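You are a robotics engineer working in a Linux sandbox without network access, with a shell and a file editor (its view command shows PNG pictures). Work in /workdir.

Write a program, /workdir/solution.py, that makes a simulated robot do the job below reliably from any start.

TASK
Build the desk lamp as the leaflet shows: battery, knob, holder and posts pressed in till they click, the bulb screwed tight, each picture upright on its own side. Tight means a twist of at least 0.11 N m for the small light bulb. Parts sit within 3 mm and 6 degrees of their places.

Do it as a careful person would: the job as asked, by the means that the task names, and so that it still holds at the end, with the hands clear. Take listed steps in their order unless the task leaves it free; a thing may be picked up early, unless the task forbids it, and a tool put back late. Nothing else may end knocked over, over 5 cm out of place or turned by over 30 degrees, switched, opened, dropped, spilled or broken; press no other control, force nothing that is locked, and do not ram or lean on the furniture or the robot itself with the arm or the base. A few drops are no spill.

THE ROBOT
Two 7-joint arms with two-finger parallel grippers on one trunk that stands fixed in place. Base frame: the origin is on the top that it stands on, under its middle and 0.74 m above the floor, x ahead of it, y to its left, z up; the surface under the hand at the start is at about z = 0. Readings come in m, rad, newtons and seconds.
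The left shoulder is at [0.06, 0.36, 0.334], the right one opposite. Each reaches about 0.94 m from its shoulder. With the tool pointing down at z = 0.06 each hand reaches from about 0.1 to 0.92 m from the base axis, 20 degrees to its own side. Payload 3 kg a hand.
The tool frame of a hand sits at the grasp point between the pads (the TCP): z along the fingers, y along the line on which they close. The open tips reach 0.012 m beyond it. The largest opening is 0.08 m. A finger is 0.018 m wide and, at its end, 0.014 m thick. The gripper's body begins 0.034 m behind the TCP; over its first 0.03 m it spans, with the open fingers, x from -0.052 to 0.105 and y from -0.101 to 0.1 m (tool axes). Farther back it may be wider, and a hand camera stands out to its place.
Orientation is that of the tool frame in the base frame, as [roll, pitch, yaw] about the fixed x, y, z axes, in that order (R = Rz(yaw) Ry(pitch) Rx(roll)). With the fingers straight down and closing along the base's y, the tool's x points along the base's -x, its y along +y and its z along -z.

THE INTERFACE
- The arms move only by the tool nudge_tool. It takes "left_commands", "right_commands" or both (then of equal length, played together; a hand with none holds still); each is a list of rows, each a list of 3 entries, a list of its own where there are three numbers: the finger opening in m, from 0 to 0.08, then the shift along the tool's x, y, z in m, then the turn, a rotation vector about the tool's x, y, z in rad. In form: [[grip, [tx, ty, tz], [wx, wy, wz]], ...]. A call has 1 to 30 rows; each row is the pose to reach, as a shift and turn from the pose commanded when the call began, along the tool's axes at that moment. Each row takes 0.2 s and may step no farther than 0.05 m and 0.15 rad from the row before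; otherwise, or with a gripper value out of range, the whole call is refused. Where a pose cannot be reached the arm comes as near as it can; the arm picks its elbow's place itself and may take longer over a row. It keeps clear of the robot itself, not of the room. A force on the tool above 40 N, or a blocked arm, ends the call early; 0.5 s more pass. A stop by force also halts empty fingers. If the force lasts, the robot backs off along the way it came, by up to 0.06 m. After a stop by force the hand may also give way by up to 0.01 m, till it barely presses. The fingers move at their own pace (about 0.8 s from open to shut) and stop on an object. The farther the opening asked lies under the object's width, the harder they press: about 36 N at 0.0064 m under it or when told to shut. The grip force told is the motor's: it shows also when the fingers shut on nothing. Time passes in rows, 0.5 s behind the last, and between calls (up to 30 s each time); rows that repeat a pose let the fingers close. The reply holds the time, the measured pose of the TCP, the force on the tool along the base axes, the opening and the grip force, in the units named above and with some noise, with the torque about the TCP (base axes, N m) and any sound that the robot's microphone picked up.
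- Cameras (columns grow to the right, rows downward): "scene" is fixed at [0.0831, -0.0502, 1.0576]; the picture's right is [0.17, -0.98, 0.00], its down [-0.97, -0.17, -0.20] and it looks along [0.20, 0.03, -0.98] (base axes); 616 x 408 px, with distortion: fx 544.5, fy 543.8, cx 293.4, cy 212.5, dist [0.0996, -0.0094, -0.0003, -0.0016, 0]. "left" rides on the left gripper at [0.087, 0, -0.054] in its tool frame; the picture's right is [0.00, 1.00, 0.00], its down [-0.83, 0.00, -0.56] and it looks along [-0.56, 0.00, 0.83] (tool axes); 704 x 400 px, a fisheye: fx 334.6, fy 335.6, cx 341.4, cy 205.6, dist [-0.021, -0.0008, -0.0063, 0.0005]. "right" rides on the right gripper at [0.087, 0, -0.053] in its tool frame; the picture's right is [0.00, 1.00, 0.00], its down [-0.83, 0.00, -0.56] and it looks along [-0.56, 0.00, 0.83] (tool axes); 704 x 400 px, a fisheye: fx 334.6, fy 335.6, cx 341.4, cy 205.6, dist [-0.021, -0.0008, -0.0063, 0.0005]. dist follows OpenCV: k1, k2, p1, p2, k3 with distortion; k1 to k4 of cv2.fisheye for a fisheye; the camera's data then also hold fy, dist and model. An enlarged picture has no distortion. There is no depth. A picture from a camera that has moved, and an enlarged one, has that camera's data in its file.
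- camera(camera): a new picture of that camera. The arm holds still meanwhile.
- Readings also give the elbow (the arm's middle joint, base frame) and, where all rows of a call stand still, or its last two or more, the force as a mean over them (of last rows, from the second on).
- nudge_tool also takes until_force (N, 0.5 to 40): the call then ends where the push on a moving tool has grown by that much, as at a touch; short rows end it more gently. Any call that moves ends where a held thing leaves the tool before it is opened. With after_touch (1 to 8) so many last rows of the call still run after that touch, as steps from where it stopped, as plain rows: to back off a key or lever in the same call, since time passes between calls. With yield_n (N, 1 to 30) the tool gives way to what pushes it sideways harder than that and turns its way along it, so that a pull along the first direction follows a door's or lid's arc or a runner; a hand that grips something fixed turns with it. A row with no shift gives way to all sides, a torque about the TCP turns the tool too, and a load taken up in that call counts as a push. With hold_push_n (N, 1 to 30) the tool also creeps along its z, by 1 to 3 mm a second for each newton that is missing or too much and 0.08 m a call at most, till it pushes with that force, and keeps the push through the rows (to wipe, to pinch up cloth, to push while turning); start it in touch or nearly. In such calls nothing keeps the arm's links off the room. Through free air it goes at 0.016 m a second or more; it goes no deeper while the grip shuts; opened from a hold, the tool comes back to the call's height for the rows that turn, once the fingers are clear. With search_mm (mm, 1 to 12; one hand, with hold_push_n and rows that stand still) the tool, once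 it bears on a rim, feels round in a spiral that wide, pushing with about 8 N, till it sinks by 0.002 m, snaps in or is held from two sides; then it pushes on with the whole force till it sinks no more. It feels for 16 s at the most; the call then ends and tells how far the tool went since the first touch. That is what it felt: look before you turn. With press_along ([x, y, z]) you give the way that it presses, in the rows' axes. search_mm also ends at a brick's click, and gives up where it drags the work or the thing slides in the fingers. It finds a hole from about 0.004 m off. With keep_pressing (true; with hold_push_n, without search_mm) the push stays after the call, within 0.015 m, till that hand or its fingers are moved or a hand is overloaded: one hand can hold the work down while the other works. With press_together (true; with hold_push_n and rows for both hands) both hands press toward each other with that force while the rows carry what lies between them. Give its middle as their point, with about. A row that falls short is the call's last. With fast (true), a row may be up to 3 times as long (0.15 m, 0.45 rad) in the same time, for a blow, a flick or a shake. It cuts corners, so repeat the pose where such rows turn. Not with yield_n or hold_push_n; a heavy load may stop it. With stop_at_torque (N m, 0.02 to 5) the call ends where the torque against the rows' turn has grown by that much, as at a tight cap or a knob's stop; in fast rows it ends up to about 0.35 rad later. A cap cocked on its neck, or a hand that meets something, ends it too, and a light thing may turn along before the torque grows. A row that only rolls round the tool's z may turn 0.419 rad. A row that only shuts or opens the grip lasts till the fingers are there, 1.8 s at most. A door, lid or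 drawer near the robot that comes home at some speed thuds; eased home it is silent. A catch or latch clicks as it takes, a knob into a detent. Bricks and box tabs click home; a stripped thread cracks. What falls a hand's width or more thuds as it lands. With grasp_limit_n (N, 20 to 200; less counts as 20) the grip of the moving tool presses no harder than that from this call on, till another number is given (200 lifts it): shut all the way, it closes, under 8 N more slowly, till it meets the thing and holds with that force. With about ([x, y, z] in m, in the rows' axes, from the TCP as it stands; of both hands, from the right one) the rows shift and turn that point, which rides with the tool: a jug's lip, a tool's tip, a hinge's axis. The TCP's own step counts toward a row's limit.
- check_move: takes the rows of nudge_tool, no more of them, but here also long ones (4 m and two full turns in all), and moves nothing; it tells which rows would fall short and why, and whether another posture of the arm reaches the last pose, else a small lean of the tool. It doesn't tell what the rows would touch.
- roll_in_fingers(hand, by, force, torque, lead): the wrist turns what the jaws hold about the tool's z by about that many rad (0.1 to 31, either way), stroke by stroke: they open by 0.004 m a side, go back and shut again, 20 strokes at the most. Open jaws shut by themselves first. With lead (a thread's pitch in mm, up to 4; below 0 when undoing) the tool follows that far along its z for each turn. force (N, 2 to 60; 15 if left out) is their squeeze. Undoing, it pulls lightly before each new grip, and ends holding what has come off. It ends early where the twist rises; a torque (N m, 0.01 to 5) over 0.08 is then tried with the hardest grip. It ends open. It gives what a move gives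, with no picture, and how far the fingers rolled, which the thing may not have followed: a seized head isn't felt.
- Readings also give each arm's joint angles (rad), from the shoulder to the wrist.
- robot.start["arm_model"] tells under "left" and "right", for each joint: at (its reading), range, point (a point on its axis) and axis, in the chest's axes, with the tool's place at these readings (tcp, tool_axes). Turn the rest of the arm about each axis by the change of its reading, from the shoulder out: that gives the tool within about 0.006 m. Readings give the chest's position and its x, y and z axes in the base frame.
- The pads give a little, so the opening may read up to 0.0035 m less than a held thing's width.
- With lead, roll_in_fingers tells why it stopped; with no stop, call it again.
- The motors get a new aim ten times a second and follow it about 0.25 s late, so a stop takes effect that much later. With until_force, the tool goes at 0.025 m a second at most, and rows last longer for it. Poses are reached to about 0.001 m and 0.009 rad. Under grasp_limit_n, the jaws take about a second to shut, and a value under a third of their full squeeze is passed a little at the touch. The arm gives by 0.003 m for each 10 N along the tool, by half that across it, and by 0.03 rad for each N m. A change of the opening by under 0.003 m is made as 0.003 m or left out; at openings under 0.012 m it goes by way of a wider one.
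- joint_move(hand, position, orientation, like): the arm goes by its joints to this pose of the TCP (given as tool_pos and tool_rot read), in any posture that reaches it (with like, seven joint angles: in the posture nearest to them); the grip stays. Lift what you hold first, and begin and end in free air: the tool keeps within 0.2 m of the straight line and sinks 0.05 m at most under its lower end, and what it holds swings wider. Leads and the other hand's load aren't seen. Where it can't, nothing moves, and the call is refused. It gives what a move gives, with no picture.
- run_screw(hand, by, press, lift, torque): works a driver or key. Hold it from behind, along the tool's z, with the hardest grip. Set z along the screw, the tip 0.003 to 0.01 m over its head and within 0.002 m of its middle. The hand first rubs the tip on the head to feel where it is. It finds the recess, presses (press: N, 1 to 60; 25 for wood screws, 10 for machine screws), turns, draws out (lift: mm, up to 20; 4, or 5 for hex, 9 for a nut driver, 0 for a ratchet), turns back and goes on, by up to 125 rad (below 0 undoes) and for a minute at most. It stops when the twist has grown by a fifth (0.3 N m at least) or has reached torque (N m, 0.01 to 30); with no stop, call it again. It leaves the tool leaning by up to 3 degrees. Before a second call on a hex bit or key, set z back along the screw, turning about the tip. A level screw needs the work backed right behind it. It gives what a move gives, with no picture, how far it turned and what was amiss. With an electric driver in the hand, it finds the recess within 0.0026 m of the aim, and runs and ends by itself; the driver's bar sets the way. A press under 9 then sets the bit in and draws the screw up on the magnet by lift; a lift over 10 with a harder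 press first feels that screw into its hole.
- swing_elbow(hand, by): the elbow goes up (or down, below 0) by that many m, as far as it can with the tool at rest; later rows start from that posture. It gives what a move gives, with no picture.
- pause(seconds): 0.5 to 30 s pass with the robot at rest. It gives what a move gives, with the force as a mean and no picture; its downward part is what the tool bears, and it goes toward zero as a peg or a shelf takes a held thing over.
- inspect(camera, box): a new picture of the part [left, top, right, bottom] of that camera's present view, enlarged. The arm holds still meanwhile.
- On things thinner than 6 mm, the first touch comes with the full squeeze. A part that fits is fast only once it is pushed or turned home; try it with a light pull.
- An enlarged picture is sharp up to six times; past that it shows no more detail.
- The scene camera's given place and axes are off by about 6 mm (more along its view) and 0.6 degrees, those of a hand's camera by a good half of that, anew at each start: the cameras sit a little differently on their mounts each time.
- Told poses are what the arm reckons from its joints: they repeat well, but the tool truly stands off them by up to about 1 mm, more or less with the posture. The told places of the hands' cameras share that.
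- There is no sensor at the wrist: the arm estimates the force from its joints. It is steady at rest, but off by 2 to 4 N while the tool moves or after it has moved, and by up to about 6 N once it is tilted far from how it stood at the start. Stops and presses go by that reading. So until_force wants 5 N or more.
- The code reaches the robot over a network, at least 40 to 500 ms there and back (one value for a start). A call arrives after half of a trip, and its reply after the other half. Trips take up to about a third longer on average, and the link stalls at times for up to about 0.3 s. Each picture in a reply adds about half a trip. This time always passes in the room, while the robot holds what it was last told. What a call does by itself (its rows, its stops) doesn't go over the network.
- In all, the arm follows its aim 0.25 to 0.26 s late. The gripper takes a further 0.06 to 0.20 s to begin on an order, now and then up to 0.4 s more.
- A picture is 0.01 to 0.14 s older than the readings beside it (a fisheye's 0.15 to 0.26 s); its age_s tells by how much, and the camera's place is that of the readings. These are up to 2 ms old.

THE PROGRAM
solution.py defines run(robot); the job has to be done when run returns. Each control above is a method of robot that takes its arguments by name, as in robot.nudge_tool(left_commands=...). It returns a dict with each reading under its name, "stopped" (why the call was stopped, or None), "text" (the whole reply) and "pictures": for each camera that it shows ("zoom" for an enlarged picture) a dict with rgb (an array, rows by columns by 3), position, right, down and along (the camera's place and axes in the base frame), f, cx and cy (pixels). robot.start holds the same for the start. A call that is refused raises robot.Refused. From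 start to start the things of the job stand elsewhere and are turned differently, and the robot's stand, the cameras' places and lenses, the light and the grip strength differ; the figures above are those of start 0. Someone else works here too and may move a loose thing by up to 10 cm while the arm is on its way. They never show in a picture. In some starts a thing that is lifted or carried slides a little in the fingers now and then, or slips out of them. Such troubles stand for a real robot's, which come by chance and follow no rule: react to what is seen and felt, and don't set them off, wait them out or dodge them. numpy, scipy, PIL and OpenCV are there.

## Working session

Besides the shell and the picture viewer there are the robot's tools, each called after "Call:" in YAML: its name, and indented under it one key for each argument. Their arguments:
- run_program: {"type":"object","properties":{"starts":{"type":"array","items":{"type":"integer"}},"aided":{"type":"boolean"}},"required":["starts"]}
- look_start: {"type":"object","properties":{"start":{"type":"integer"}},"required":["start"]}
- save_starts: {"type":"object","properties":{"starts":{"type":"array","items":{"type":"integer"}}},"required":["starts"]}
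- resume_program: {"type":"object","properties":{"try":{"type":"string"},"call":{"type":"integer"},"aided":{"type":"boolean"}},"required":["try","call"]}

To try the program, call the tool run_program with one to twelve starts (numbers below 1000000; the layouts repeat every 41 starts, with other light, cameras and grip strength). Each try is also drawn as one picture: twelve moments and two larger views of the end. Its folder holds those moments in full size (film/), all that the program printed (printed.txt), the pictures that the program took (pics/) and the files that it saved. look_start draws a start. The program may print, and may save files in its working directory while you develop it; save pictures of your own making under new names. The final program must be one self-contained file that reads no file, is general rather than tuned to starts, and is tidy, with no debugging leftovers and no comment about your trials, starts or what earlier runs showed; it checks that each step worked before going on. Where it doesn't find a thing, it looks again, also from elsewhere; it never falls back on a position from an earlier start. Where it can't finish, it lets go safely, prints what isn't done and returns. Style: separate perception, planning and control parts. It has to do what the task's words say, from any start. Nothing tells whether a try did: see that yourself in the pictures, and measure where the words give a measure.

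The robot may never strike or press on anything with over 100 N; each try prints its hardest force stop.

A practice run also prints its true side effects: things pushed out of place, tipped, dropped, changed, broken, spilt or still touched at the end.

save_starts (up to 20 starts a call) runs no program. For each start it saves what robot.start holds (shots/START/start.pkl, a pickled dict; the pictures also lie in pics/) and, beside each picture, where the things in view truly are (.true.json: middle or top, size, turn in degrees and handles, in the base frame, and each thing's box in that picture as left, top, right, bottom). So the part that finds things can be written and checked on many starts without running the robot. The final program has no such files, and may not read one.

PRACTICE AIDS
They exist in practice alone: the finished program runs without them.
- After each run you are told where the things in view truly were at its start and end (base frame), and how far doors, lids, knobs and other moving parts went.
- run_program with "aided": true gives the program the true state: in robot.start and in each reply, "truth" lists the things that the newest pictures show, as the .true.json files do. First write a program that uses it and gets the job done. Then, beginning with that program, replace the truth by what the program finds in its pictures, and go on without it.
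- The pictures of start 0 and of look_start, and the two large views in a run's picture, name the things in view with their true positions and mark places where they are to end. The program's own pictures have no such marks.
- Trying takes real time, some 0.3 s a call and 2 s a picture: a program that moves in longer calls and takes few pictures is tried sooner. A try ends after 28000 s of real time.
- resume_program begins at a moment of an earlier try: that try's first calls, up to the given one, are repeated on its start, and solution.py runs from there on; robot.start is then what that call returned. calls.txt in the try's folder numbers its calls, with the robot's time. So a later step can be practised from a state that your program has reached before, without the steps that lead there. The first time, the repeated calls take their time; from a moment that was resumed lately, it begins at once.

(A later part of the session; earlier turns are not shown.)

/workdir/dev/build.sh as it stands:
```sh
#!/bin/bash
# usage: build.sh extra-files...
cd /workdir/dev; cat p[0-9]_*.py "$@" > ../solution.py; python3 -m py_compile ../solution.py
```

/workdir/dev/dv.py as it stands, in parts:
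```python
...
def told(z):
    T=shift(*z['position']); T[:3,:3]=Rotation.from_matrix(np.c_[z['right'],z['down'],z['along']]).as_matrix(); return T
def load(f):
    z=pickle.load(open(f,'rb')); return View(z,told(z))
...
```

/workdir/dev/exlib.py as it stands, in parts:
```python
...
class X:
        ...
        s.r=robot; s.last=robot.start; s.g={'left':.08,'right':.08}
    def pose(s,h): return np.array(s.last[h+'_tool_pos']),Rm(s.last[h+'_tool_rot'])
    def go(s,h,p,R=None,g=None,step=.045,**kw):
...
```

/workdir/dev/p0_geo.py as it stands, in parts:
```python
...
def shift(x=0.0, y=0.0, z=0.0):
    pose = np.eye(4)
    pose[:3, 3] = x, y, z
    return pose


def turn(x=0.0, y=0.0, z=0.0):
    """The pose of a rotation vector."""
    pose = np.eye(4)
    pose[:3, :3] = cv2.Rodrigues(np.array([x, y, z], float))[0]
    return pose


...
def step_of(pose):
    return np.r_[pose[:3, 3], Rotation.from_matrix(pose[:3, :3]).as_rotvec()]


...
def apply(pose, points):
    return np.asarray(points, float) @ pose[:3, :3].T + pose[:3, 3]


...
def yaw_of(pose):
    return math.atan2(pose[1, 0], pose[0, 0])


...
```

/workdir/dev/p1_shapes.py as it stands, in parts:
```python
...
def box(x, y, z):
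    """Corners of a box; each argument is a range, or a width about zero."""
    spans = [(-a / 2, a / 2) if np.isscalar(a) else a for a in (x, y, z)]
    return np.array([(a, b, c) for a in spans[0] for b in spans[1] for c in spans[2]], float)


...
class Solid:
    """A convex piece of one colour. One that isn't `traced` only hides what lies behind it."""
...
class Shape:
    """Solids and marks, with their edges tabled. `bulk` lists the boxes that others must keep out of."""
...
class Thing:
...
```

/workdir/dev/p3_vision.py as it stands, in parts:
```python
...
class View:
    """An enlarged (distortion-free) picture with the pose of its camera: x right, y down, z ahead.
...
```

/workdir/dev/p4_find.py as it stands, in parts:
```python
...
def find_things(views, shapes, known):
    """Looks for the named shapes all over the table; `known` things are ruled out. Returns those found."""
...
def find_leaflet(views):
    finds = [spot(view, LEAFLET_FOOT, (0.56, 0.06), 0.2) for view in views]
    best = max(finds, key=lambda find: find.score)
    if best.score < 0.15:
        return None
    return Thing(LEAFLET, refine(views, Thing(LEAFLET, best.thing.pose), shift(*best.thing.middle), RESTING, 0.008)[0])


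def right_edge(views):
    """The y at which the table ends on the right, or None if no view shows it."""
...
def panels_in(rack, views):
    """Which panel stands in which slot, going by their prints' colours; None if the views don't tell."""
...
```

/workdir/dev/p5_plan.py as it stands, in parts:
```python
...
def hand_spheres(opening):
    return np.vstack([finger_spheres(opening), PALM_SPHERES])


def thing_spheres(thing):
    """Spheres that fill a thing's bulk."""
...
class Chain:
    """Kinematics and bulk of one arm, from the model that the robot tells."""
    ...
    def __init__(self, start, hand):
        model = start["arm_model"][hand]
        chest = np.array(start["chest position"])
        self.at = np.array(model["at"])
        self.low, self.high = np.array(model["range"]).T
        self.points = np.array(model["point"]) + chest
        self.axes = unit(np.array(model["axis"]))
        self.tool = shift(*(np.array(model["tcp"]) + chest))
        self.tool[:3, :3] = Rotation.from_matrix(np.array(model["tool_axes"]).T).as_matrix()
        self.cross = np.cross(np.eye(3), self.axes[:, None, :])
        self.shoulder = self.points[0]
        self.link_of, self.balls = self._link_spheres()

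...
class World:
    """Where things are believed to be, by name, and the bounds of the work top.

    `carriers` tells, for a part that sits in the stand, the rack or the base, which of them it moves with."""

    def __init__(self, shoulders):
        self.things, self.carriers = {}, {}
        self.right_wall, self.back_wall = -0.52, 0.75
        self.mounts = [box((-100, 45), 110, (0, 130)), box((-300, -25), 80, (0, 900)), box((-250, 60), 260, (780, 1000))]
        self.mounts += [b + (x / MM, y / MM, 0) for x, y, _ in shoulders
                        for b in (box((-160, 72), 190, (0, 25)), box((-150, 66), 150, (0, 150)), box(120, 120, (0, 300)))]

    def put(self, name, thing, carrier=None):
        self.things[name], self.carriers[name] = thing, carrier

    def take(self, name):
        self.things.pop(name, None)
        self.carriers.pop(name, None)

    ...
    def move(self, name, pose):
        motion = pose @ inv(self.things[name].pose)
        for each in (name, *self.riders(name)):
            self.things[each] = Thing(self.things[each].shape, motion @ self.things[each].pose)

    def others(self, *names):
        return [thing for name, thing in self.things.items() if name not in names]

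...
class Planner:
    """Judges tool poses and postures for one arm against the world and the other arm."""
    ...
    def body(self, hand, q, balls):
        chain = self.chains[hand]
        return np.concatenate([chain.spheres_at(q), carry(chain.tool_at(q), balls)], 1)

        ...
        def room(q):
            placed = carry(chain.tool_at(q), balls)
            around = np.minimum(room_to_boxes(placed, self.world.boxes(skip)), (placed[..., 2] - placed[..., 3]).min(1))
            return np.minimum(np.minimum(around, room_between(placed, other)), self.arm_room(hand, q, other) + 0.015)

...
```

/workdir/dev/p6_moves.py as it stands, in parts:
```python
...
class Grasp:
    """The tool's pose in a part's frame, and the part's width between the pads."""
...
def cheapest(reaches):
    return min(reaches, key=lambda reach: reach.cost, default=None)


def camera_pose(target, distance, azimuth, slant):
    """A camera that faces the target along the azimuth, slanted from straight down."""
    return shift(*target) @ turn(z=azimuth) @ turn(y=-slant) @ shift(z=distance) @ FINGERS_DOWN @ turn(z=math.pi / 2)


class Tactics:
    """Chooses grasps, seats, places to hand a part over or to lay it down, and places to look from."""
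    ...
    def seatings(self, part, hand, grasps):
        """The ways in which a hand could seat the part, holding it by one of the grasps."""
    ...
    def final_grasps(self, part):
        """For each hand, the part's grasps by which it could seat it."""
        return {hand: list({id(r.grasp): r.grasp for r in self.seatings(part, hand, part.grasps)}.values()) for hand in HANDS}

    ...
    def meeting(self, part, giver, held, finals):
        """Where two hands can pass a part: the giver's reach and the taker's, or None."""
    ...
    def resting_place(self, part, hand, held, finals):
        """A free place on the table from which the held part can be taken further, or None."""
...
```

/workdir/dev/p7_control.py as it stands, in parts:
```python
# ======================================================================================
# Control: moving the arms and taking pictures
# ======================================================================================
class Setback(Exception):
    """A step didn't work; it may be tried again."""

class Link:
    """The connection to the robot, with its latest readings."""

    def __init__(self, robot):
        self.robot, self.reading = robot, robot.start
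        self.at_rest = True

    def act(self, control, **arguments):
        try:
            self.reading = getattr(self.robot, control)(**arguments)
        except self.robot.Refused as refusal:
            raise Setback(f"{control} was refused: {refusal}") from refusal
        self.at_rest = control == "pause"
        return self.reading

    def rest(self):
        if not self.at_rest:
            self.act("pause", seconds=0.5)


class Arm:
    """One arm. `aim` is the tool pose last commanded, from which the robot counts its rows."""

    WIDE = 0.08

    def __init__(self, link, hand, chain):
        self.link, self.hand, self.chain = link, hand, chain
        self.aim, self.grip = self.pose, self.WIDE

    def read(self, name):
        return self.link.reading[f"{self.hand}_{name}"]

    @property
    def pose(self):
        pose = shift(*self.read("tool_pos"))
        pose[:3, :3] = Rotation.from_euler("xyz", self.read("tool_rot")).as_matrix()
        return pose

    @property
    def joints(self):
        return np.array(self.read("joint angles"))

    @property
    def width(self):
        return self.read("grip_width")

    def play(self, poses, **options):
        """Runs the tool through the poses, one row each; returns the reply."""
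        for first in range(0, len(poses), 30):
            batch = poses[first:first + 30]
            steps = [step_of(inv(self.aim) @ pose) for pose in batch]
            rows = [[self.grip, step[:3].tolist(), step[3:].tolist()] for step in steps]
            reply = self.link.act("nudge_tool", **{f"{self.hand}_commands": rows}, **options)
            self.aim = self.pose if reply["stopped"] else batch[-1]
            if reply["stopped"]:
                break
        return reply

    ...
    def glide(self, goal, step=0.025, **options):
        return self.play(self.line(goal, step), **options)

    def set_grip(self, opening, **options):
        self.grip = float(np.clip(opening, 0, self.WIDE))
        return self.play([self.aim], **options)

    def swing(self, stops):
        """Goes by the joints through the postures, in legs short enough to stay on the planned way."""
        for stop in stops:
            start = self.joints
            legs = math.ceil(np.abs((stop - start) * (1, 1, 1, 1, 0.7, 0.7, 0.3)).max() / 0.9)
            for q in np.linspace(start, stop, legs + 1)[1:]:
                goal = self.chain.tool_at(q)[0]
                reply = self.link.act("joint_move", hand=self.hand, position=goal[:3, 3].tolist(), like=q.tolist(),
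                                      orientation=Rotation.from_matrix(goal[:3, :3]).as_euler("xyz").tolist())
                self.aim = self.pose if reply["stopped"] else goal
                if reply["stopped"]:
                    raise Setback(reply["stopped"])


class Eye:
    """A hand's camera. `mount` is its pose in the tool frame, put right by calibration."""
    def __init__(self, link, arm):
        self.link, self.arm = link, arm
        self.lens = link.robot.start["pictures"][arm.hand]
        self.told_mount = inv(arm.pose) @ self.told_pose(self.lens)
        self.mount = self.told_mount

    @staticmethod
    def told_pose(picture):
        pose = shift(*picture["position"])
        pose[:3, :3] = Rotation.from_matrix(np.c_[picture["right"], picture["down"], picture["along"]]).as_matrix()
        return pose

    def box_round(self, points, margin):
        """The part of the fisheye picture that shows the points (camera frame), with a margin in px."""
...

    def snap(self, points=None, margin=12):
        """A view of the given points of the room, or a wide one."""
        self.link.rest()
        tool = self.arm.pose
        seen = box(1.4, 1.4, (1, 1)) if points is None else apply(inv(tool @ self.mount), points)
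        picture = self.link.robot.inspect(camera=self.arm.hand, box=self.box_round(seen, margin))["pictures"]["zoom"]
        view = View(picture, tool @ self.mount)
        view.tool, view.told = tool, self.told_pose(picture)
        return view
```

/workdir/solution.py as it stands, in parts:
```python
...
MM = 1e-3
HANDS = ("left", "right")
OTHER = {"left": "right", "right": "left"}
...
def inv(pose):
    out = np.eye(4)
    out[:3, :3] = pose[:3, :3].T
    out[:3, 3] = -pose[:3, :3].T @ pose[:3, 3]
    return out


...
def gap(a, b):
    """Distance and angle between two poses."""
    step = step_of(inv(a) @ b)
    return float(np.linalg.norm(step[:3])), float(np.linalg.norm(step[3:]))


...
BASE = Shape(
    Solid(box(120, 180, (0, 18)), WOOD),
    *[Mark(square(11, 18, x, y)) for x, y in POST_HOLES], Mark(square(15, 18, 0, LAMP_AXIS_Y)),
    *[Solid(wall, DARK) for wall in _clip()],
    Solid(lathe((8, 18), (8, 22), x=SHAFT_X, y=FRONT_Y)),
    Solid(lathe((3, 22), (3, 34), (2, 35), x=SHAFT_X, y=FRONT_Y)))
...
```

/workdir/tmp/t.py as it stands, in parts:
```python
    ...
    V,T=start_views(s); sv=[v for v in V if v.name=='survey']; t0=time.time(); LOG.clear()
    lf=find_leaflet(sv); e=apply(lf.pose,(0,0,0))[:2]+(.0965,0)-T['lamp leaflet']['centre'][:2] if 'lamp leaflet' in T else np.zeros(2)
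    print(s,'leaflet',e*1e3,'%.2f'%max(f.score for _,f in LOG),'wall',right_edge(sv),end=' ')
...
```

```bash
cd /workdir/dev; python3 - <<'E'
s=open('p7_control.py').read()
s=s.replace('''class Link:''','''class Lost(Setback):
    """A thing isn't where it was believed to be."""


class Link:''')
s=s.replace('''    """One arm. `aim` is the tool pose last commanded, from which the robot counts its rows."""''','''    """One arm. `aim` is the tool pose from which the robot counts its rows; `load` is what it holds, in the tool frame."""''')
s=s.replace('''        self.aim, self.grip = self.pose, self.WIDE
''','''        self.aim, self.grip, self.load = self.pose, self.WIDE, None
''')
s=s.replace('''    def play(self, poses''','''    @property
    def held(self):
        """The load in the room's frame."""
        return Thing(self.load.shape, self.pose @ self.load.pose)

    @property
    def bulk(self):
        balls = hand_spheres(self.width)
        return balls if self.load is None else np.vstack([balls, thing_spheres(self.load)])

    @property
    def fingers(self):
        return [Thing(FINGER, self.pose @ turn(z=side) @ shift(y=self.width / 2)) for side in (0, math.pi)]

    def play(self, poses''')
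s=s.replace('''    def set_grip(self''','''    def steer(self, goal, step=0.025, **options):
        """Glides from where the tool is measured to be, which takes out what it lags behind its aim."""
        self.link.rest()
        self.aim = self.pose
        return self.glide(goal, step, **options)

    def set_grip(self''')
s=s.replace('''        self.told_mount = inv(arm.pose) @ self.told_pose(self.lens)
        self.mount = self.told_mount

    @staticmethod
    def told_pose(picture):
        pose = shift(*picture["position"])
        pose[:3, :3] = Rotation.from_matrix(np.c_[picture["right"], picture["down"], picture["along"]]).as_matrix()
        return pose
''','''        told = shift(*self.lens["position"])
        told[:3, :3] = Rotation.from_matrix(np.c_[self.lens["right"], self.lens["down"], self.lens["along"]]).as_matrix()
        self.mount, self.balance = inv(arm.pose) @ told, None
''')
s=s[:s.index('    def snap(self')]+'''    def snap(self, points, other):
        """A view of the given points of the room, or a wide one; the other arm's hand may be in the way."""
        self.link.rest()
        pose = self.arm.pose @ self.mount
        seen = box(1.4, 1.4, (1, 1)) if points is None else apply(inv(pose), points)
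        picture = self.link.robot.inspect(camera=self.arm.hand, box=self.box_round(seen, 12))["pictures"]["zoom"]
        view = View(picture, pose, self.balance, [*self.arm.fingers, *other.fingers, Thing(PALM, other.pose)])
        self.balance = view.balance
        return view


class Crew:
    """Both arms with their cameras, and what they know of the room."""

    def __init__(self, robot):
        self.link = Link(robot)
        chains = {hand: Chain(robot.start, hand) for hand in HANDS}
        self.arms = {hand: Arm(self.link, hand, chains[hand]) for hand in HANDS}
        self.eyes = {hand: Eye(self.link, self.arms[hand]) for hand in HANDS}
        self.world = World([chain.shoulder for chain in chains.values()])
        self.planner = Planner(self.world, chains)
        self.tactics = Tactics(self.planner)

    def travel(self, hand, posture, alone=True):
        """Takes an arm to a posture along a free route; with `alone`, the other arm is parked first."""
        arm, other = self.arms[hand], self.arms[OTHER[hand]]
        if alone:
            self.park(other.hand)
        if np.abs(arm.joints - posture).max() > 0.04:
            route = self.planner.route(hand, arm.joints, posture, arm.bulk,
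                                       self.planner.body(other.hand, other.joints, other.bulk)[0])
            if route is None:
                raise Setback(f"the {hand} arm finds no free way")
            arm.swing(route)

    def park(self, hand):
        self.travel(hand, self.planner.homes[hand], alone=False)

    def look(self, hand, points=None):
        return self.eyes[hand].snap(points, self.arms[OTHER[hand]])

    def vantages(self, hand, cameras):
        return self.tactics.vantages(hand, cameras, self.eyes[hand].mount, self.arms[hand].bulk)
'''
open('p7_control.py','w').write(s)
E
cat > p8_scout.py <<'E'


# ======================================================================================
# Control: looking round, and keeping track of things
# ======================================================================================

UNSURVEYED = Shape(Solid(box((100, 800), 1100, (0, 270))),
                   bulk=[box((100, 560), 1100, (0, 135)), box((560, 800), 1100, (0, 270))])
LOOSE = {"base": BASE, "stand": FULL_STAND, "rack": FULL_RACK, "roof": ROOF,
         "battery": BATTERY, "knob": KNOB, "holder": HOLDER, "bulb": BULB}
SURVEYS = [
    [("right", (0.33, -0.25), 0.0, 0.0), ("right", (0.43, -0.05), 0.0, 0.2),
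     ("left", (0.43, 0.1), 0.0, 0.2), ("left", (0.33, 0.33), 0.0, 0.0)],
    [("left", (0.2, 0.1), -1.6, 0.3), ("right", (0.2, -0.1), 1.6, 0.3),
     ("right", (0.42, -0.3), -1.2, 0.4), ("left", (0.42, 0.3), 1.2, 0.4)]]
NEARLY = (0.004, 0.004, 0.8 * MM, 0.008, 0.008, 0.05, 0.0)
IN_HAND = (0.002, 0.4 * MM, 0.002, 0.012, 0.05, 0.02, 0.0)


class Scout:
    """Takes the cameras to where they are needed and puts what they show into the world."""

    def __init__(self, crew):
        self.crew, self.world = crew, crew.world

    def wide_views(self, survey):
        views = []
        for hand, (x, y), azimuth, slant in survey:
            cameras = [camera_pose((x, y, 0), distance, azimuth + more, slant)
                       for distance in (0.55, 0.5) for more in (0, 0.4, -0.4)]
            for _, _, posture in self.crew.vantages(hand, cameras)[:1]:
                self.crew.travel(hand, posture)
                views.append((hand, self.crew.look(hand)))
        return views

    def survey(self):
        """Finds everything on the table, and calibrates the cameras on the lamp's base."""
        self.world.put("unsurveyed", Thing(UNSURVEYED, np.eye(4)))
        for arm in self.crew.arms.values():
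            arm.glide(shift(-0.05, 0, 0.42 - arm.pose[2, 3]) @ arm.aim, 0.045)
        shots, found, calibrated = [], {}, False
        for survey in SURVEYS:
            shots += self.wide_views(survey)
            views = [view for _, view in shots]
            found = found or find_things(views, {"base": BASE}, [])
            if found and not calibrated:
                for hand in HANDS:
                    correction, found["base"] = self.calibrate(hand, found["base"])
                    for view in [view for owner, view in shots if owner == hand]:
                        view.pose = view.pose @ correction
                calibrated = True
            if found:
                found |= find_things(views, {n: s for n, s in LOOSE.items() if n not in found}, list(found.values()))
            if len(found) == len(LOOSE):
                break
        else:
            raise Setback(f"not found: {', '.join(name for name in LOOSE if name not in found)}")
        for name, thing in found.items():
            self.world.put(name, thing)
        self.world.put("stand", Thing(STAND, found["stand"].pose))
        for name, place in zip(POST_NAMES, STAND_PLACES):
            self.world.put(name, Thing(POST, found["stand"].pose @ shift(*np.array(place) * MM)), "stand")
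        self.world.right_wall = (right_edge(views) or self.world.right_wall) + 0.005
        self.world.put("leaflet", find_leaflet(views) or Thing(UNSURVEYED, shift(0, 0, -0.135)))
        self.world.take("unsurveyed")
        self.read_rack()

    def calibrate(self, hand, base):
        """Views the base from several sides; returns the correction made to the camera's mount, and the base."""
        cameras = [camera_pose(base.middle, distance, azimuth, slant) for azimuth in np.arange(-3, 3.2, 0.4)
                   for distance, slant in ((0.3, 0.05), (0.3, 0.35), (0.33, 0.6))]
        vantages, views = self.crew.vantages(hand, cameras), []
        for count in (4, 3, 3):
            chosen = []
            for _ in range(min(count, len(vantages))):
                taken = [view.pose for view in views] + [camera for _, camera, _ in chosen]
                novelty = [min([gap(camera, c)[1] + 5 * gap(camera, c)[0] for c in taken], default=0) - 1.5 * cost
                           for cost, camera, _ in vantages]
                chosen.append(vantages.pop(int(np.argmax(novelty))))
            for _, _, posture in sorted(chosen, key=lambda vantage: vantage[2][6]):
                self.crew.travel(hand, posture)
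                views.append(self.crew.look(hand, base.corners))
            if result := calibrate(views, base):
                self.crew.eyes[hand].mount = self.crew.eyes[hand].mount @ result[0]
                return result[0], Thing(BASE, result[1])
        raise Setback(f"the {hand} camera can't be calibrated")

    def read_rack(self):
        """Looks at the panels' faces to tell which is which."""
        rack, views = self.world.things["rack"], []
        cameras = [camera_pose(rack.middle, 0.42, yaw_of(rack.pose) + side + more, slant)
                   for side in (-math.pi / 2, math.pi / 2) for more in (0, 0.35, -0.35) for slant in (0.5, 0.75)]
        options = [(cost + camera[2, 3] * 5, hand, posture) for hand in HANDS
                   for cost, camera, posture in self.crew.vantages(hand, cameras)]
        for _, hand, posture in sorted(options, key=lambda option: option[0])[:4]:
            self.crew.travel(hand, posture)
            views.append(self.crew.look(hand, rack.corners))
            rack = Thing(RACK, refine(views, rack, rack.pose, NEARLY, 0.005)[0])
            if panels := panels_in(rack, views):
                self.world.put("rack", rack)
                for name, thing in panels.items():
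                    self.world.put(name, thing, "rack")
                return
        raise Setback("the panels can't be told apart")

    def locate(self, hand, name, points=None):
        """Measures, from where the hand is, a thing that should be near its known pose."""
        thing, arm = self.world.things[name], self.crew.arms[hand]
        view = self.crew.look(hand, thing.corners if points is None else points)
        blockers = self.world.others(name) + ([arm.held] if arm.load else [])
        pose, match = refine([view], thing, shift(*thing.middle), NEARLY, 0.004, blockers)
        if match < 0.4:
            raise Lost(f"the {name} isn't where it was")
        self.world.move(name, pose)
        return pose

    def gauge(self, hand):
        """Measures how the hand's load sits in its fingers."""
        arm = self.crew.arms[hand]
        view = self.crew.look(hand, arm.held.corners)
        pose, match = refine([view], arm.held, arm.pose, IN_HAND, 0.002)
        if match < 0.4:
            raise Lost(f"the {hand} hand's load isn't where it was")
        arm.load.pose = inv(arm.pose) @ pose
E
cat > p9_build.py <<'E'


# ======================================================================================
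# Control: building the lamp
# ======================================================================================

class Builder:
    """Brings part after part from where it lies to its seat."""

    TOUCH, PRESS = 8.0, 32.0

    def __init__(self, robot):
        self.crew = Crew(robot)
        self.scout = Scout(self.crew)
        self.world, self.tactics, self.arms = self.crew.world, self.crew.tactics, self.crew.arms

    def close_on(self, arm, part, grasp, pose):
        """Goes straight in to the grasp and shuts the fingers."""
        tool = pose @ grasp.pose
        arm.grip = grasp.opening
        arm.steer(tool @ shift(z=-0.035))
        if arm.steer(tool, until_force=self.TOUCH)["stopped"]:
            arm.glide(arm.aim @ shift(z=-0.04))
            raise Lost(f"the fingers met something on their way to the {part.name}")
        arm.set_grip(0.0)
        arm.link.rest()
        in_hand = inv(arm.pose) @ pose
        in_hand[1, 3] -= apply(in_hand, grasp.pose[:3, 3])[1]
        arm.load = Thing(part.shape, in_hand)

    def let_go(self, arm, grasp, away):
        arm.set_grip(grasp.opening)
        arm.load = None
        arm.glide(away)

    def pick(self, part, reach):
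        arm = self.arms[reach.hand]
        arm.set_grip(0.06)
        self.crew.travel(reach.hand, reach.posture)
        pose = self.scout.locate(reach.hand, part.name)
        self.close_on(arm, part, reach.grasp, pose)
        self.world.take(part.name)
        arm.glide(shift(z=0.045) @ arm.aim, 0.012)
        return arm, Grasp(inv(arm.load.pose), reach.grasp.width)

    def put_down(self, part, reach):
        arm = self.arms[reach.hand]
        self.crew.travel(reach.hand, reach.posture)
        self.scout.gauge(reach.hand)
        arm.steer(shift(z=-0.5 * MM) @ reach.pose @ inv(arm.load.pose), until_force=6.0)
        self.world.put(part.name, Thing(part.shape, reach.pose))
        self.let_go(arm, reach.grasp, arm.aim @ shift(z=-0.06))

    def hand_over(self, part, give, take):
        giver, taker = self.arms[give.hand], self.arms[take.hand]
        self.crew.travel(give.hand, give.posture)
        giver.steer(give.tool)
        taker.set_grip(0.06)
        self.crew.travel(take.hand, take.posture, alone=False)
        self.scout.gauge(give.hand)
        view = self.crew.look(take.hand, giver.held.corners)
        pose, match = refine([view], giver.held, giver.held.pose, (0.002,) * 3 + (0.01,) * 3 + (0,), 0.003)
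        self.close_on(taker, part, take.grasp, pose)
        self.let_go(giver, give.grasp, giver.aim @ shift(z=-0.06))
        return taker, Grasp(inv(taker.load.pose), take.grasp.width)

    def seat(self, part, reach):
        arm = self.arms[reach.hand]
        seat = inv(self.world.things["base"].pose) @ reach.pose
        self.crew.travel(reach.hand, reach.posture)

        def above(height):
            return shift(z=height) @ self.world.things["base"].pose @ seat @ inv(arm.load.pose)

        for height in (0.012, 0.003):
            self.scout.gauge(arm.hand)
            self.scout.locate(arm.hand, "base")
            arm.steer(above(part.entry + height))
        arm.steer(above(part.entry + 0.001))
        arm.steer(above(-0.001), until_force=self.TOUCH)
        arm.link.rest()
        if part.fit == "click":
            arm.steer(above(-0.012), 0.002, until_force=self.PRESS)
            arm.link.rest()
            arm.glide(shift(z=0.004) @ arm.aim)
        if part.fit == "screw":
            self.crew.link.act("roll_in_fingers", hand=arm.hand, by=25.0, force=15.0, torque=0.14, lead=2.0)
            arm.aim = arm.pose
        self.world.put(part.name, Thing(part.shape, self.world.things["base"].pose @ seat), "base")
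        self.let_go(arm, reach.grasp, shift(z=0.06) @ arm.aim)
        self.scout.locate(arm.hand, part.name)

    def fit(self, part):
        finals = self.tactics.final_grasps(part)
        while True:
            reach, changes = self.tactics.pick(part, self.world.things[part.name].pose, finals)
            arm, held = self.pick(part, reach)
            if changes < 2:
                break
            self.put_down(part, self.tactics.resting_place(part, arm.hand, reach.grasp, finals))
        if changes == 1:
            arm, held = self.hand_over(part, *self.tactics.meeting(part, arm.hand, held, finals))
        self.seat(part, cheapest(self.tactics.seatings(part, arm.hand, [held])))


def run(robot):
    builder = Builder(robot)
    builder.scout.survey()
    for part in STEPS:
        builder.fit(part)
    for hand in HANDS:
        builder.crew.park(hand)
E
cat > x_debug.py <<'E'


# ---- development hooks (not part of the final program) ----
import pickle, time, sys, traceback, os
np.set_printoptions(precision=2, suppress=True, linewidth=170)
_D = dict(calls=0, fits=0, crew=None, t0=time.time())
def _who(n=2):
    f = sys._getframe(n); names = []
    while f and len(names) < 6:
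        if f.f_code.co_name not in ('act', 'play', 'glide', 'steer', 'swing', '_act', '<module>', 'run', '_run', 'wrapper'): names.append(f.f_code.co_name)
        f = f.f_back
    return names[0] if names else ''
_act0 = Link.act
def _act(self, control, **a):
    _D['calls'] += 1
    r = _act0(self, control, **a)
    hand = a.get('hand') or ('left' if 'left_commands' in a else 'right' if 'right_commands' in a else _D.get('hand', 'left'))
    _D['hand'] = hand
    extra = {k: v for k, v in r.items() if k not in _D.setdefault('keys', set(self.robot.start)) and k not in ('truth',)}
    opts = {k: v for k, v in a.items() if k not in ('left_commands', 'right_commands', 'position', 'orientation', 'like', 'hand', 'seconds')}
    rows = a.get(hand + '_commands')
    print('%4d %6.1f %-9s %-5s %-10s' % (_D['calls'], r['clock'], _who(), hand, control[:10]), np.array(r[hand + '_tool_pos']) * 1e3, 'F', np.array(r[hand + '_force']).round(1),
          'Mz %.2f w %.1f g %.0f' % (r[hand + '_torque'][2], r[hand + '_grip_width'] * 1e3, r[hand + '_grasp_force']),
          ('rows %d %s' % (len(rows), np.r_[rows[-1][1], rows[-1][2]] * 1e3)) if rows else '', opts or '', r['stopped'] or '', extra or '')
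    with open('texts.txt', 'a') as f: f.write('--- %d %s\n%s\n' % (_D['calls'], control, r['text']))
    return r
Link.act = _act
_snap0 = Eye.snap
def _snap(self, *a, **k):
    v = _snap0(self, *a, **k); _D['calls'] += 1; v.call = _D['calls']; v.hand = self.arm.hand; v.tool = self.arm.pose
    return v
Eye.snap = _snap
def _name(shape):
    for k, v in list(globals().items()) + list(PANELS.items()):
        if v is shape: return k
_refine0 = refine
def refine(views, thing, frame, spread, reach, blockers=()):
    pose, match = _refine0(views, thing, frame, spread, reach, blockers)
    who = sys._getframe(1).f_code.co_name
    if who not in ('spot', 'find_leaflet'):
        _D['fits'] += 1; v = views[-1]
        d = step_of(inv(frame) @ pose @ inv(thing.pose) @ frame)
        print('     fit %d (call %d) %s %s match %.2f moved' % (_D['fits'], v.call, who, _name(thing.shape), match), d * 1e3)
        with open('fits.pkl', 'ab') as f:
            pickle.dump(dict(n=_D['fits'], call=v.call, who=who, shape=_name(thing.shape), prior=thing.pose, pose=pose, frame=frame, spread=spread, reach=reach, match=match,
                             blockers=[(_name(b.shape), b.pose) for b in blockers], hands=[(_name(b.shape), b.pose) for b in v.hands], cam=v.pose, f=v.f, c=v.centre, tool=v.tool,
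                             balance=v.balance, jpg=cv2.imencode('.jpg', v.rgb, [cv2.IMWRITE_JPEG_QUALITY, 97])[1]), f)
    return pose, match
_fit0 = Builder.fit
def _fit(self, part):
    _D['crew'] = self.crew
    c = self.crew
    print('=====', part.name, 'after call', _D['calls'], 'cpu %.0f real %.0f' % (time.process_time(), time.time() - _D['t0']))
    state = dict(things={n: (_name(t.shape), t.pose) for n, t in c.world.things.items()}, carriers=dict(c.world.carriers), wall=c.world.right_wall, calls=_D['calls'],
                 eyes={h: (e.mount, e.balance, {k: v for k, v in e.lens.items()}) for h, e in c.eyes.items()}, start={k: v for k, v in c.link.robot.start.items() if k != 'pictures'} if 'start' not in _D else _D['start'],
                 grips={h: a.grip for h, a in c.arms.items()}, part=part.name)
    pickle.dump(state, open('state_%s.pkl' % part.name.replace(' ', ''), 'wb'))
    return _fit0(self, part)
Builder.fit = _fit
def _shape(n): return PANELS[n] if n in PANELS else globals()[n]
def restore(robot, path):
    st = pickle.load(open(path, 'rb')); _D['start'] = st['start']; _D['calls'] = st['calls']
    now = dict(robot.start)
    robot.start.setdefault('arm_model', st['start']['arm_model'])
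    robot.start['pictures'] = {h: st['eyes'][h][2] for h in HANDS}
    for k, v in st['start'].items(): robot.start.setdefault(k, v)
    b = Builder(robot); c = b.crew
    c.link.act('pause', seconds=.5)
    for h in HANDS:
        c.eyes[h].mount, c.eyes[h].balance, _ = st['eyes'][h]; c.arms[h].grip = st['grips'][h]; c.arms[h].aim = c.arms[h].pose
    for n, (s, p) in st['things'].items(): c.world.put(n, Thing(_shape(s), p), st['carriers'][n])
    c.world.right_wall = st['wall']
    return b, [p.name for p in STEPS].index(st['part'])
E
./build.sh x_debug.py; df -h /workdir | tail -1; du -sh ../runs
```

```text
/dev/vda        252G  2.1G   80G   3% /
609M	../runs
```

Call:
run_program:
  starts: [1]

```text
start 1: the program crashed; ended at 201 s after 124 calls; force stops 0; side effects: none; picture: runs/009_start1/film.png
truly, at the start (base frame, m): lamp base middle [0.264, 0.076, 0.018], turned 99.0 degrees; green tree panel middle [0.413, 0.489, 0.059], turned -95.0 degrees; blue rocket panel middle [0.4, 0.326, 0.059], turned -95.0 degrees; yellow star panel middle [0.393, 0.244, 0.059], turned -95.0 degrees; red heart panel middle [0.404, 0.408, 0.059], turned -95.0 degrees; lamp roof middle [0.215, 0.332, 0.012], turned 157.0 degrees; corner post middle [0.438, -0.087, 0.072], turned -90.0 degrees; corner post middle [0.438, -0.139, 0.072], turned -90.0 degrees; corner post middle [0.438, -0.191, 0.072], turned -90.0 degrees; corner post middle [0.438, -0.243, 0.072], turned -90.0 degrees; bulb holder middle [0.504, -0.019, 0.014], turned 105.0 degrees; small light bulb middle [0.48, 0.089, 0.014], turned -61.0 degrees; lamp battery middle [0.25, 0.191, 0.009], turned 160.0 degrees; dimmer knob middle [0.171, -0.101, 0.009], turned 165.0 degrees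; panel stand middle [0.402, 0.367, 0.01], turned -95.0 degrees; lamp leaflet middle [0.66, 0.11, 0.133], turned -90.0 degrees
truly, at the end (base frame, m): lamp base middle [0.263, 0.075, 0.018], turned 99.0 degrees; green tree panel middle [0.413, 0.489, 0.059], turned -95.0 degrees; blue rocket panel middle [0.4, 0.326, 0.059], turned -95.0 degrees; yellow star panel middle [0.393, 0.244, 0.059], turned -95.0 degrees; red heart panel middle [0.404, 0.408, 0.059], turned -95.0 degrees; lamp roof middle [0.215, 0.332, 0.012], turned 157.0 degrees; corner post middle [0.438, -0.087, 0.072], turned -90.0 degrees; corner post middle [0.438, -0.139, 0.072], turned -90.0 degrees; corner post middle [0.438, -0.191, 0.072], turned -90.0 degrees; corner post middle [0.438, -0.243, 0.072], turned -90.0 degrees; bulb holder middle [0.504, -0.019, 0.014], turned 105.0 degrees; small light bulb middle [0.48, 0.089, 0.014], turned -61.0 degrees; lamp battery middle [0.325, 0.059, 0.029], turned 99.0 degrees; dimmer knob middle [0.315, 0.12, 0.033], turned 116.0 degrees; panel stand middle [0.402, 0.367, 0.01], turned -95.0 degrees; lamp parts stand middle [0.403, -0.165, 0.009], turned -90.0 degrees
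'stopped in row 1 (left hand)': "the force on the tool changed by as much as was asked; the commanded pose now lies on the row's line, as far along as the tool got"}
 117  191.1 rest      left  pause      [315.9 119.3  48.9] F [ 0.6  0.3 -0.6] Mz 0.11 w 22.3 g 32    {'left_mean force': [0.61, 0.33, -0.56], 'right_mean force': [1.55, 0.09, -0.43]}
 118  194.2 seat      left  nudge_tool [315.3 119.3  35.8] F [-6.1  6.6 28.2] Mz 0.00 w 22.3 g 32 rows 12 [-0.08 -0.42 22.84 -4.06  3.73  0.84] {'until_force': 32.0}  {"left joints allow a turn about the tool's z of": [3.316, -4.189], 'heard': 'snap'}
 119  195.4 rest      left  pause      [315.3 119.3  35.8] F [-6.4  6.7 29.2] Mz -0.01 w 22.3 g 32    {'left_mean force': [-5.99, 6.44, 28.22], 'right_mean force': [1.56, 0.08, -0.48]}
 120  196.2 seat      left  nudge_tool [315.3 119.3  35.8] F [-3.2  4.4 15.2] Mz 0.02 w 22.3 g 32 rows 1 [ 0.03 -0.01 -4.    0.    0.    0.  ]   {"left joints allow a turn about the tool's z of": [3.316, -4.189]}
 121  197.7 set_grip  left  nudge_tool [315.2 119.3  35.8] F [ 0.2  0.3 -0.7] Mz -0.01 w 34.2 g 0 rows 1 [0. 0. 0. 0. 0. 0.]   {'left_mean force': [-0.01, 0.69, -0.17], 'right_mean force': [1.16, -0.09, -0.41], "left joints allow a turn about the tool's z of": [3.316, -4.189]}
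 122  199.0 let_go    left  nudge_tool [314.6 119.6  90.1] F [-0.5  0.4 -1.2] Mz -0.08 w 34.2 g 0 rows 3 [  0.46  -0.09 -60.     0.     0.     0.  ]   {"left joints allow a turn about the tool's z of": [2.443, -3.142]}
 123  200.2 rest      left  pause      [314.6 119.5  89.7] F [-0.5  0.5 -1.3] Mz -0.05 w 34.2 g 0    {'left_mean force': [-0.56, 0.41, -1.28], 'right_mean force': [1.45, 0.22, -0.38]}
     fit 21 (call 124) locate KNOB match 0.96 moved [-0.02 -0.53  1.03 -1.09 -0.05 -5.96]
===== holder after call 124 cpu 28 real 236
Traceback (most recent call last):
  File "solution.py", line 1559, in run
    builder.fit(part)
    ~~~~~~~~~~~^^^^^^
  File "solution.py", line 1619, in _fit
    return _fit0(self, part)
  File "solution.py", line 1546, in fit
    arm, held = self.pick(part, reach)
                ~~~~~~~~~^^^^^^^^^^^^^
  File "solution.py", line 1486, in pick
    arm = self.arms[reach.hand]
                    ^^^^^^^^^^
AttributeError: 'NoneType' object has no attribute 'hand'
```

```bash
cd /workdir; sed -i "s/extra = {k: v for k, v in r.items() if k not in _D.setdefault('keys', set(self.robot.start)) and k not in ('truth',)}/extra = {k: v[:60] if isinstance(v, str) else v for k, v in r.items() if k not in _D.setdefault('keys', set(self.robot.start)) and k not in ('truth',) and 'mean force' not in k and 'joints allow' not in k}/" dev/x_debug.py
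sed -E "s/'(left|right)_mean force': \[[^]]*\],? ?//g; s/\"(left|right) joints allow[^]]*\]//; s/\{\}//" runs/009_start1/printed.txt | grep -v "joint_move\|pause" | cut -c1-230 | head -90; grep -A22 -m1 "^--- 116" runs/009_start1/texts.txt
```

```text
   1    1.4 survey    left  nudge_tool [448.  282.1 419.5] F [-0.3  0.3 -0.1] Mz 0.07 w 80.0 g 0 rows 4 [  50.      0.04 -151.5     0.      0.      0.  ]   
   2    2.7 survey    right nudge_tool [ 512.1 -135.9  420.5] F [ 0.9 -0.1 -3.2] Mz 0.06 w 80.0 g 0 rows 3 [ 50.    -0.03 -83.5    0.     0.     0.  ]   
     fit 1 (call 21) calibrate BASE match 0.87 moved [-3.55 -5.45 -5.83 -0.74  8.78  8.82]
     fit 2 (call 24) calibrate BASE match 0.86 moved [-8.81 -6.29 -5.56 -2.59  7.85  9.71]
     fit 3 (call 27) calibrate BASE match 0.88 moved [-3.49 -9.34 -6.23 -3.9   2.72  8.3 ]
     fit 4 (call 30) calibrate BASE match 0.78 moved [ -2.28 -10.89  -5.82  -0.41   6.37   9.6 ]
     fit 5 (call 37) calibrate BASE match 0.83 moved [ 1.26 -3.95 -3.82 -6.19 -4.66 -1.05]
     fit 6 (call 40) calibrate BASE match 0.85 moved [-4.32  1.91 -3.51  2.4   8.28  0.05]
     fit 7 (call 43) calibrate BASE match 0.84 moved [ 1.62  5.08 -3.45  9.9   0.81  0.44]
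     fit 8 (call 46) calibrate BASE match 0.86 moved [ 5.75  1.47 -0.6   2.27 -7.89 -0.6 ]
     fit 9 (call 53) read_rack FULL_RACK match 0.65 moved [ -0.41   1.15   0.03   0.37   1.   -10.04]
===== battery after call 53 cpu 25 real 119
  54  106.8 set_grip  right nudge_tool [ 329.8 -342.2  470.3] F [ 2.8  0.5 -1.6] Mz 0.21 w 60.1 g 0 rows 1 [0. 0. 0. 0. 0. 0.]   
     fit 10 (call 61) locate BATTERY match 0.82 moved [ 0.03 -0.21 -1.27 -0.63 -0.21  1.08]
  62  122.0 close_on  right nudge_tool [248.2 192.1  47.6] F [3.3 0.2 0.9] Mz 0.15 w 38.0 g 0 rows 2 [-0.38 -0.26 26.28 -1.94  2.27 -1.4 ]   
  64  125.2 close_on  right nudge_tool [248.5 191.7  13.1] F [ 0.8  0.9 -1. ] Mz 0.01 w 38.0 g 0 rows 2 [ 0.47 -0.2  34.87  5.25 -1.72 -1.4 ] {'until_force': 8.0}  
  65  127.0 set_grip  right nudge_tool [248.3 192.6  13.2] F [ 1.4  0.  -1. ] Mz -0.04 w 25.8 g 32 rows 1 [0. 0. 0. 0. 0. 0.]   
  67  129.7 pick      right nudge_tool [248.9 192.3  57.8] F [ 2.6  0.8 -4.8] Mz 0.01 w 25.8 g 32 rows 4 [  0.01   0.02 -45.     0.     0.     0.  ]   
     fit 11 (call 71) gauge BATTERY match 0.79 moved [-0.5   0.03 -0.68  1.18 -4.67  0.78]
     fit 12 (call 72) locate BASE match 0.87 moved [ 0.24 -0.25 -0.37 -0.68 -1.62 -0.41]
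  73  135.6 seat      right nudge_tool [324.1  60.7  54. ] F [ 1.3 -0.5 -2.6] Mz 0.11 w 25.8 g 32 rows 1 [ 0.6  -0.25 23.67  4.5   1.66  5.14]   
     fit 13 (call 75) gauge BATTERY match 0.80 moved [-0.01  0.01 -0.04  0.34  0.57 -0.  ]
     fit 14 (call 76) locate BASE match 0.86 moved [-0.09  0.41  0.14 -0.56  0.27  0.06]
  77  138.3 seat      right nudge_tool [324.8  60.6  45.3] F [ 2.  -0.2 -1.4] Mz 0.06 w 25.8 g 32 rows 1 [-0.15 -0.46  8.87 -5.35  1.59 -3.94]   
  79  140.3 seat      right nudge_tool [324.8  61.7  43.7] F [2.3 0.4 0. ] Mz 0.11 w 25.8 g 31 rows 1 [-0.35  0.28  1.96 -5.35  1.59 -3.94]   
  81  142.8 seat      right nudge_tool [324.8  61.5  40.2] F [ 0.8 -0.1 -2.4] Mz -0.07 w 25.8 g 32 rows 1 [ 0.74  0.17 11.07  5.82  1.59  3.07] {'until_force': 8.0} stopped in row 1 (right hand): the force on the tool changed by a
  83  146.9 seat      right nudge_tool [324.8  61.3  32.6] F [ 1.6 -1.  -0.1] Mz 0.12 w 25.8 g 32 rows 10 [ 0.5   0.3  18.77  5.82  1.59  3.07] {'until_force': 32.0} stopped in row 10 (right hand): the force on the tool changed by
  85  149.0 seat      right nudge_tool [323.7  61.3  35.6] F [ 1.7  0.7 -6. ] Mz -0.07 w 25.8 g 32 rows 1 [ 0.01 -0.01 -4.    0.    0.    0.  ]   
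  86  150.4 set_grip  right nudge_tool [324.   61.6  36.9] F [ 1.7  0.2 -3.7] Mz -0.08 w 37.8 g 0 rows 1 [0. 0. 0. 0. 0. 0.]   
  87  151.7 let_go    right nudge_tool [323.7  60.6  96.8] F [ 3.8  2.1 -2.3] Mz -0.26 w 37.8 g 0 rows 3 [  0.12  -0.1  -60.     0.     0.     0.  ]   
     fit 15 (call 89) locate BATTERY match 0.79 moved [ 0.   -0.24 -0.02 -4.2   3.25  1.95]
===== knob after call 89 cpu 26 real 177
  90  156.6 set_grip  left  nudge_tool [330.4 342.5 470. ] F [-0.6  0.3 -0.7] Mz 0.06 w 60.1 g 0 rows 1 [0. 0. 0. 0. 0. 0.]   
     fit 16 (call 97) locate KNOB match 0.95 moved [ 1.3  -0.81  1.07 -0.66 -0.76 -6.79]
  98  170.3 close_on  left  nudge_tool [ 171.4 -101.5   49.7] F [0.3 0.2 0.9] Mz 0.18 w 35.1 g 0 rows 1 [-1.68  0.96 24.34 -3.94 -0.82  8.47]   
 100  173.6 close_on  left  nudge_tool [ 171.1 -102.    15.2] F [-0.7  0.7  1.7] Mz 0.19 w 35.1 g 0 rows 2 [ 0.15 -0.52 34.54  5.24  3.17 -0.52] {'until_force': 8.0}  
 101  174.8 set_grip  left  nudge_tool [ 171.1 -101.9   15.1] F [-0.7  0.7  1.7] Mz 0.20 w 22.1 g 32 rows 1 [0. 0. 0. 0. 0. 0.]   
 103  177.5 pick      left  nudge_tool [ 170.9 -101.3   59.6] F [-1.1 -0.3 -0.9] Mz 0.04 w 22.1 g 32 rows 4 [ -0.04   0.02 -45.     0.     0.     0.  ]   
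     fit 17 (call 106) gauge KNOB match 0.97 moved [ 0.49 -0.11 -0.15  1.64 -0.74 -0.13]
     fit 18 (call 107) locate BASE match 0.82 moved [ 0.09 -1.21  0.55  0.53  1.75  4.15]
 108  183.1 seat      left  nudge_tool [315.7 120.1  61.3] F [-0.3  0.7  0.2] Mz 0.08 w 22.1 g 32 rows 1 [-1.42  0.79 22.25 -2.2  -1.2   0.97]   
     fit 19 (call 110) gauge KNOB match 0.96 moved [ 0.06  0.01 -0.06  0.52 -5.29 -0.12]
     fit 20 (call 111) locate BASE match 0.83 moved [ 0.42  0.05  0.1   0.11 -1.48  0.24]
 112  185.7 seat      left  nudge_tool [314.9 119.3  51.6] F [0.1 0.4 0.8] Mz 0.08 w 22.1 g 32 rows 1 [-0.63 -0.07  9.44  1.96 11.72 -8.15]   
 114  187.7 seat      left  nudge_tool [315.1 119.3  50.5] F [-0.1  0.4  0.1] Mz 0.07 w 22.1 g 32 rows 1 [ 0.16  0.46  1.54 -0.06 -8.28 -0.13]   
 116  190.0 seat      left  nudge_tool [315.9 119.4  48.6] F [ 0.6  0.3 -0.6] Mz 0.09 w 22.3 g 32 rows 1 [ 0.34  0.24 13.53 -4.06  3.73  0.84] {'until_force': 8.0} stopped in row 1 (left hand): the force on the tool changed by as 
 118  194.2 seat      left  nudge_tool [315.3 119.3  35.8] F [-6.1  6.6 28.2] Mz 0.00 w 22.3 g 32 rows 12 [-0.08 -0.42 22.84 -4.06  3.73  0.84] {'until_force': 32.0}  {, 'heard': 'snap'}
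 120  196.2 seat      left  nudge_tool [315.3 119.3  35.8] F [-3.2  4.4 15.2] Mz 0.02 w 22.3 g 32 rows 1 [ 0.03 -0.01 -4.    0.    0.    0.  ]   
 121  197.7 set_grip  left  nudge_tool [315.2 119.3  35.8] F [ 0.2  0.3 -0.7] Mz -0.01 w 34.2 g 0 rows 1 [0. 0. 0. 0. 0. 0.]   
 122  199.0 let_go    left  nudge_tool [314.6 119.6  90.1] F [-0.5  0.4 -1.2] Mz -0.08 w 34.2 g 0 rows 3 [  0.46  -0.09 -60.     0.     0.     0.  ]   
     fit 21 (call 124) locate KNOB match 0.96 moved [-0.02 -0.53  1.03 -1.09 -0.05 -5.96]
===== holder after call 124 cpu 28 real 236
Traceback (most recent call last):
  File "solution.py", line 1559, in run
    builder.fit(part)
    ~~~~~~~~~~~^^^^^^
  File "solution.py", line 1619, in _fit
    return _fit0(self, part)
  File "solution.py", line 1546, in fit
    arm, held = self.pick(part, reach)
                ~~~~~~~~~^^^^^^^^^^^^^
  File "solution.py", line 1486, in pick
    arm = self.arms[reach.hand]
                    ^^^^^^^^^^
AttributeError: 'NoneType' object has no attribute 'hand'
--- 116 nudge_tool
clock: 190.0
left_tool_pos: [0.3159, 0.1194, 0.0486]
left_tool_rot: [-3.136, -0.004, 1.203]
left_force: [0.6, 0.3, -0.6]
left_torque: [-0.09, -0.02, 0.09]
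left_grip_width: 0.0223
left_grasp_force: 32.1
left_joint angles: [0.721, 0.19, 0.021, 2.843, -0.047, 0.115, -1.148]
left_elbow: [0.1639, 0.2661, 0.6291]
right_tool_pos: [0.3301, -0.3421, 0.4699]
right_tool_rot: [-3.14, 0.002, 3.14]
right_force: [1.6, 0.0, -0.3]
right_torque: [-0.01, 0.17, -0.02]
right_grip_width: 0.0378
right_grasp_force: 0.0
right_joint angles: [0.061, -0.918, 0.003, 2.482, 0.0, 1.578, 0.066]
right_elbow: [-0.1408, -0.372, 0.591]
left joints allow a turn about the tool's z of: [3.316, -4.189]
chest position: [-0.0, -0.0001, 0.3338]
chest axes: [[1.0, 0.0, 0.0], [0.0, 1.0, 0.0], [0.0, 0.0, 1.0]]
stopped in row 1 (left hand): the force on the tool changed by as much as was asked; the commanded pose now lies on the row's line, as far along as the tool got
--- 117 pause
```

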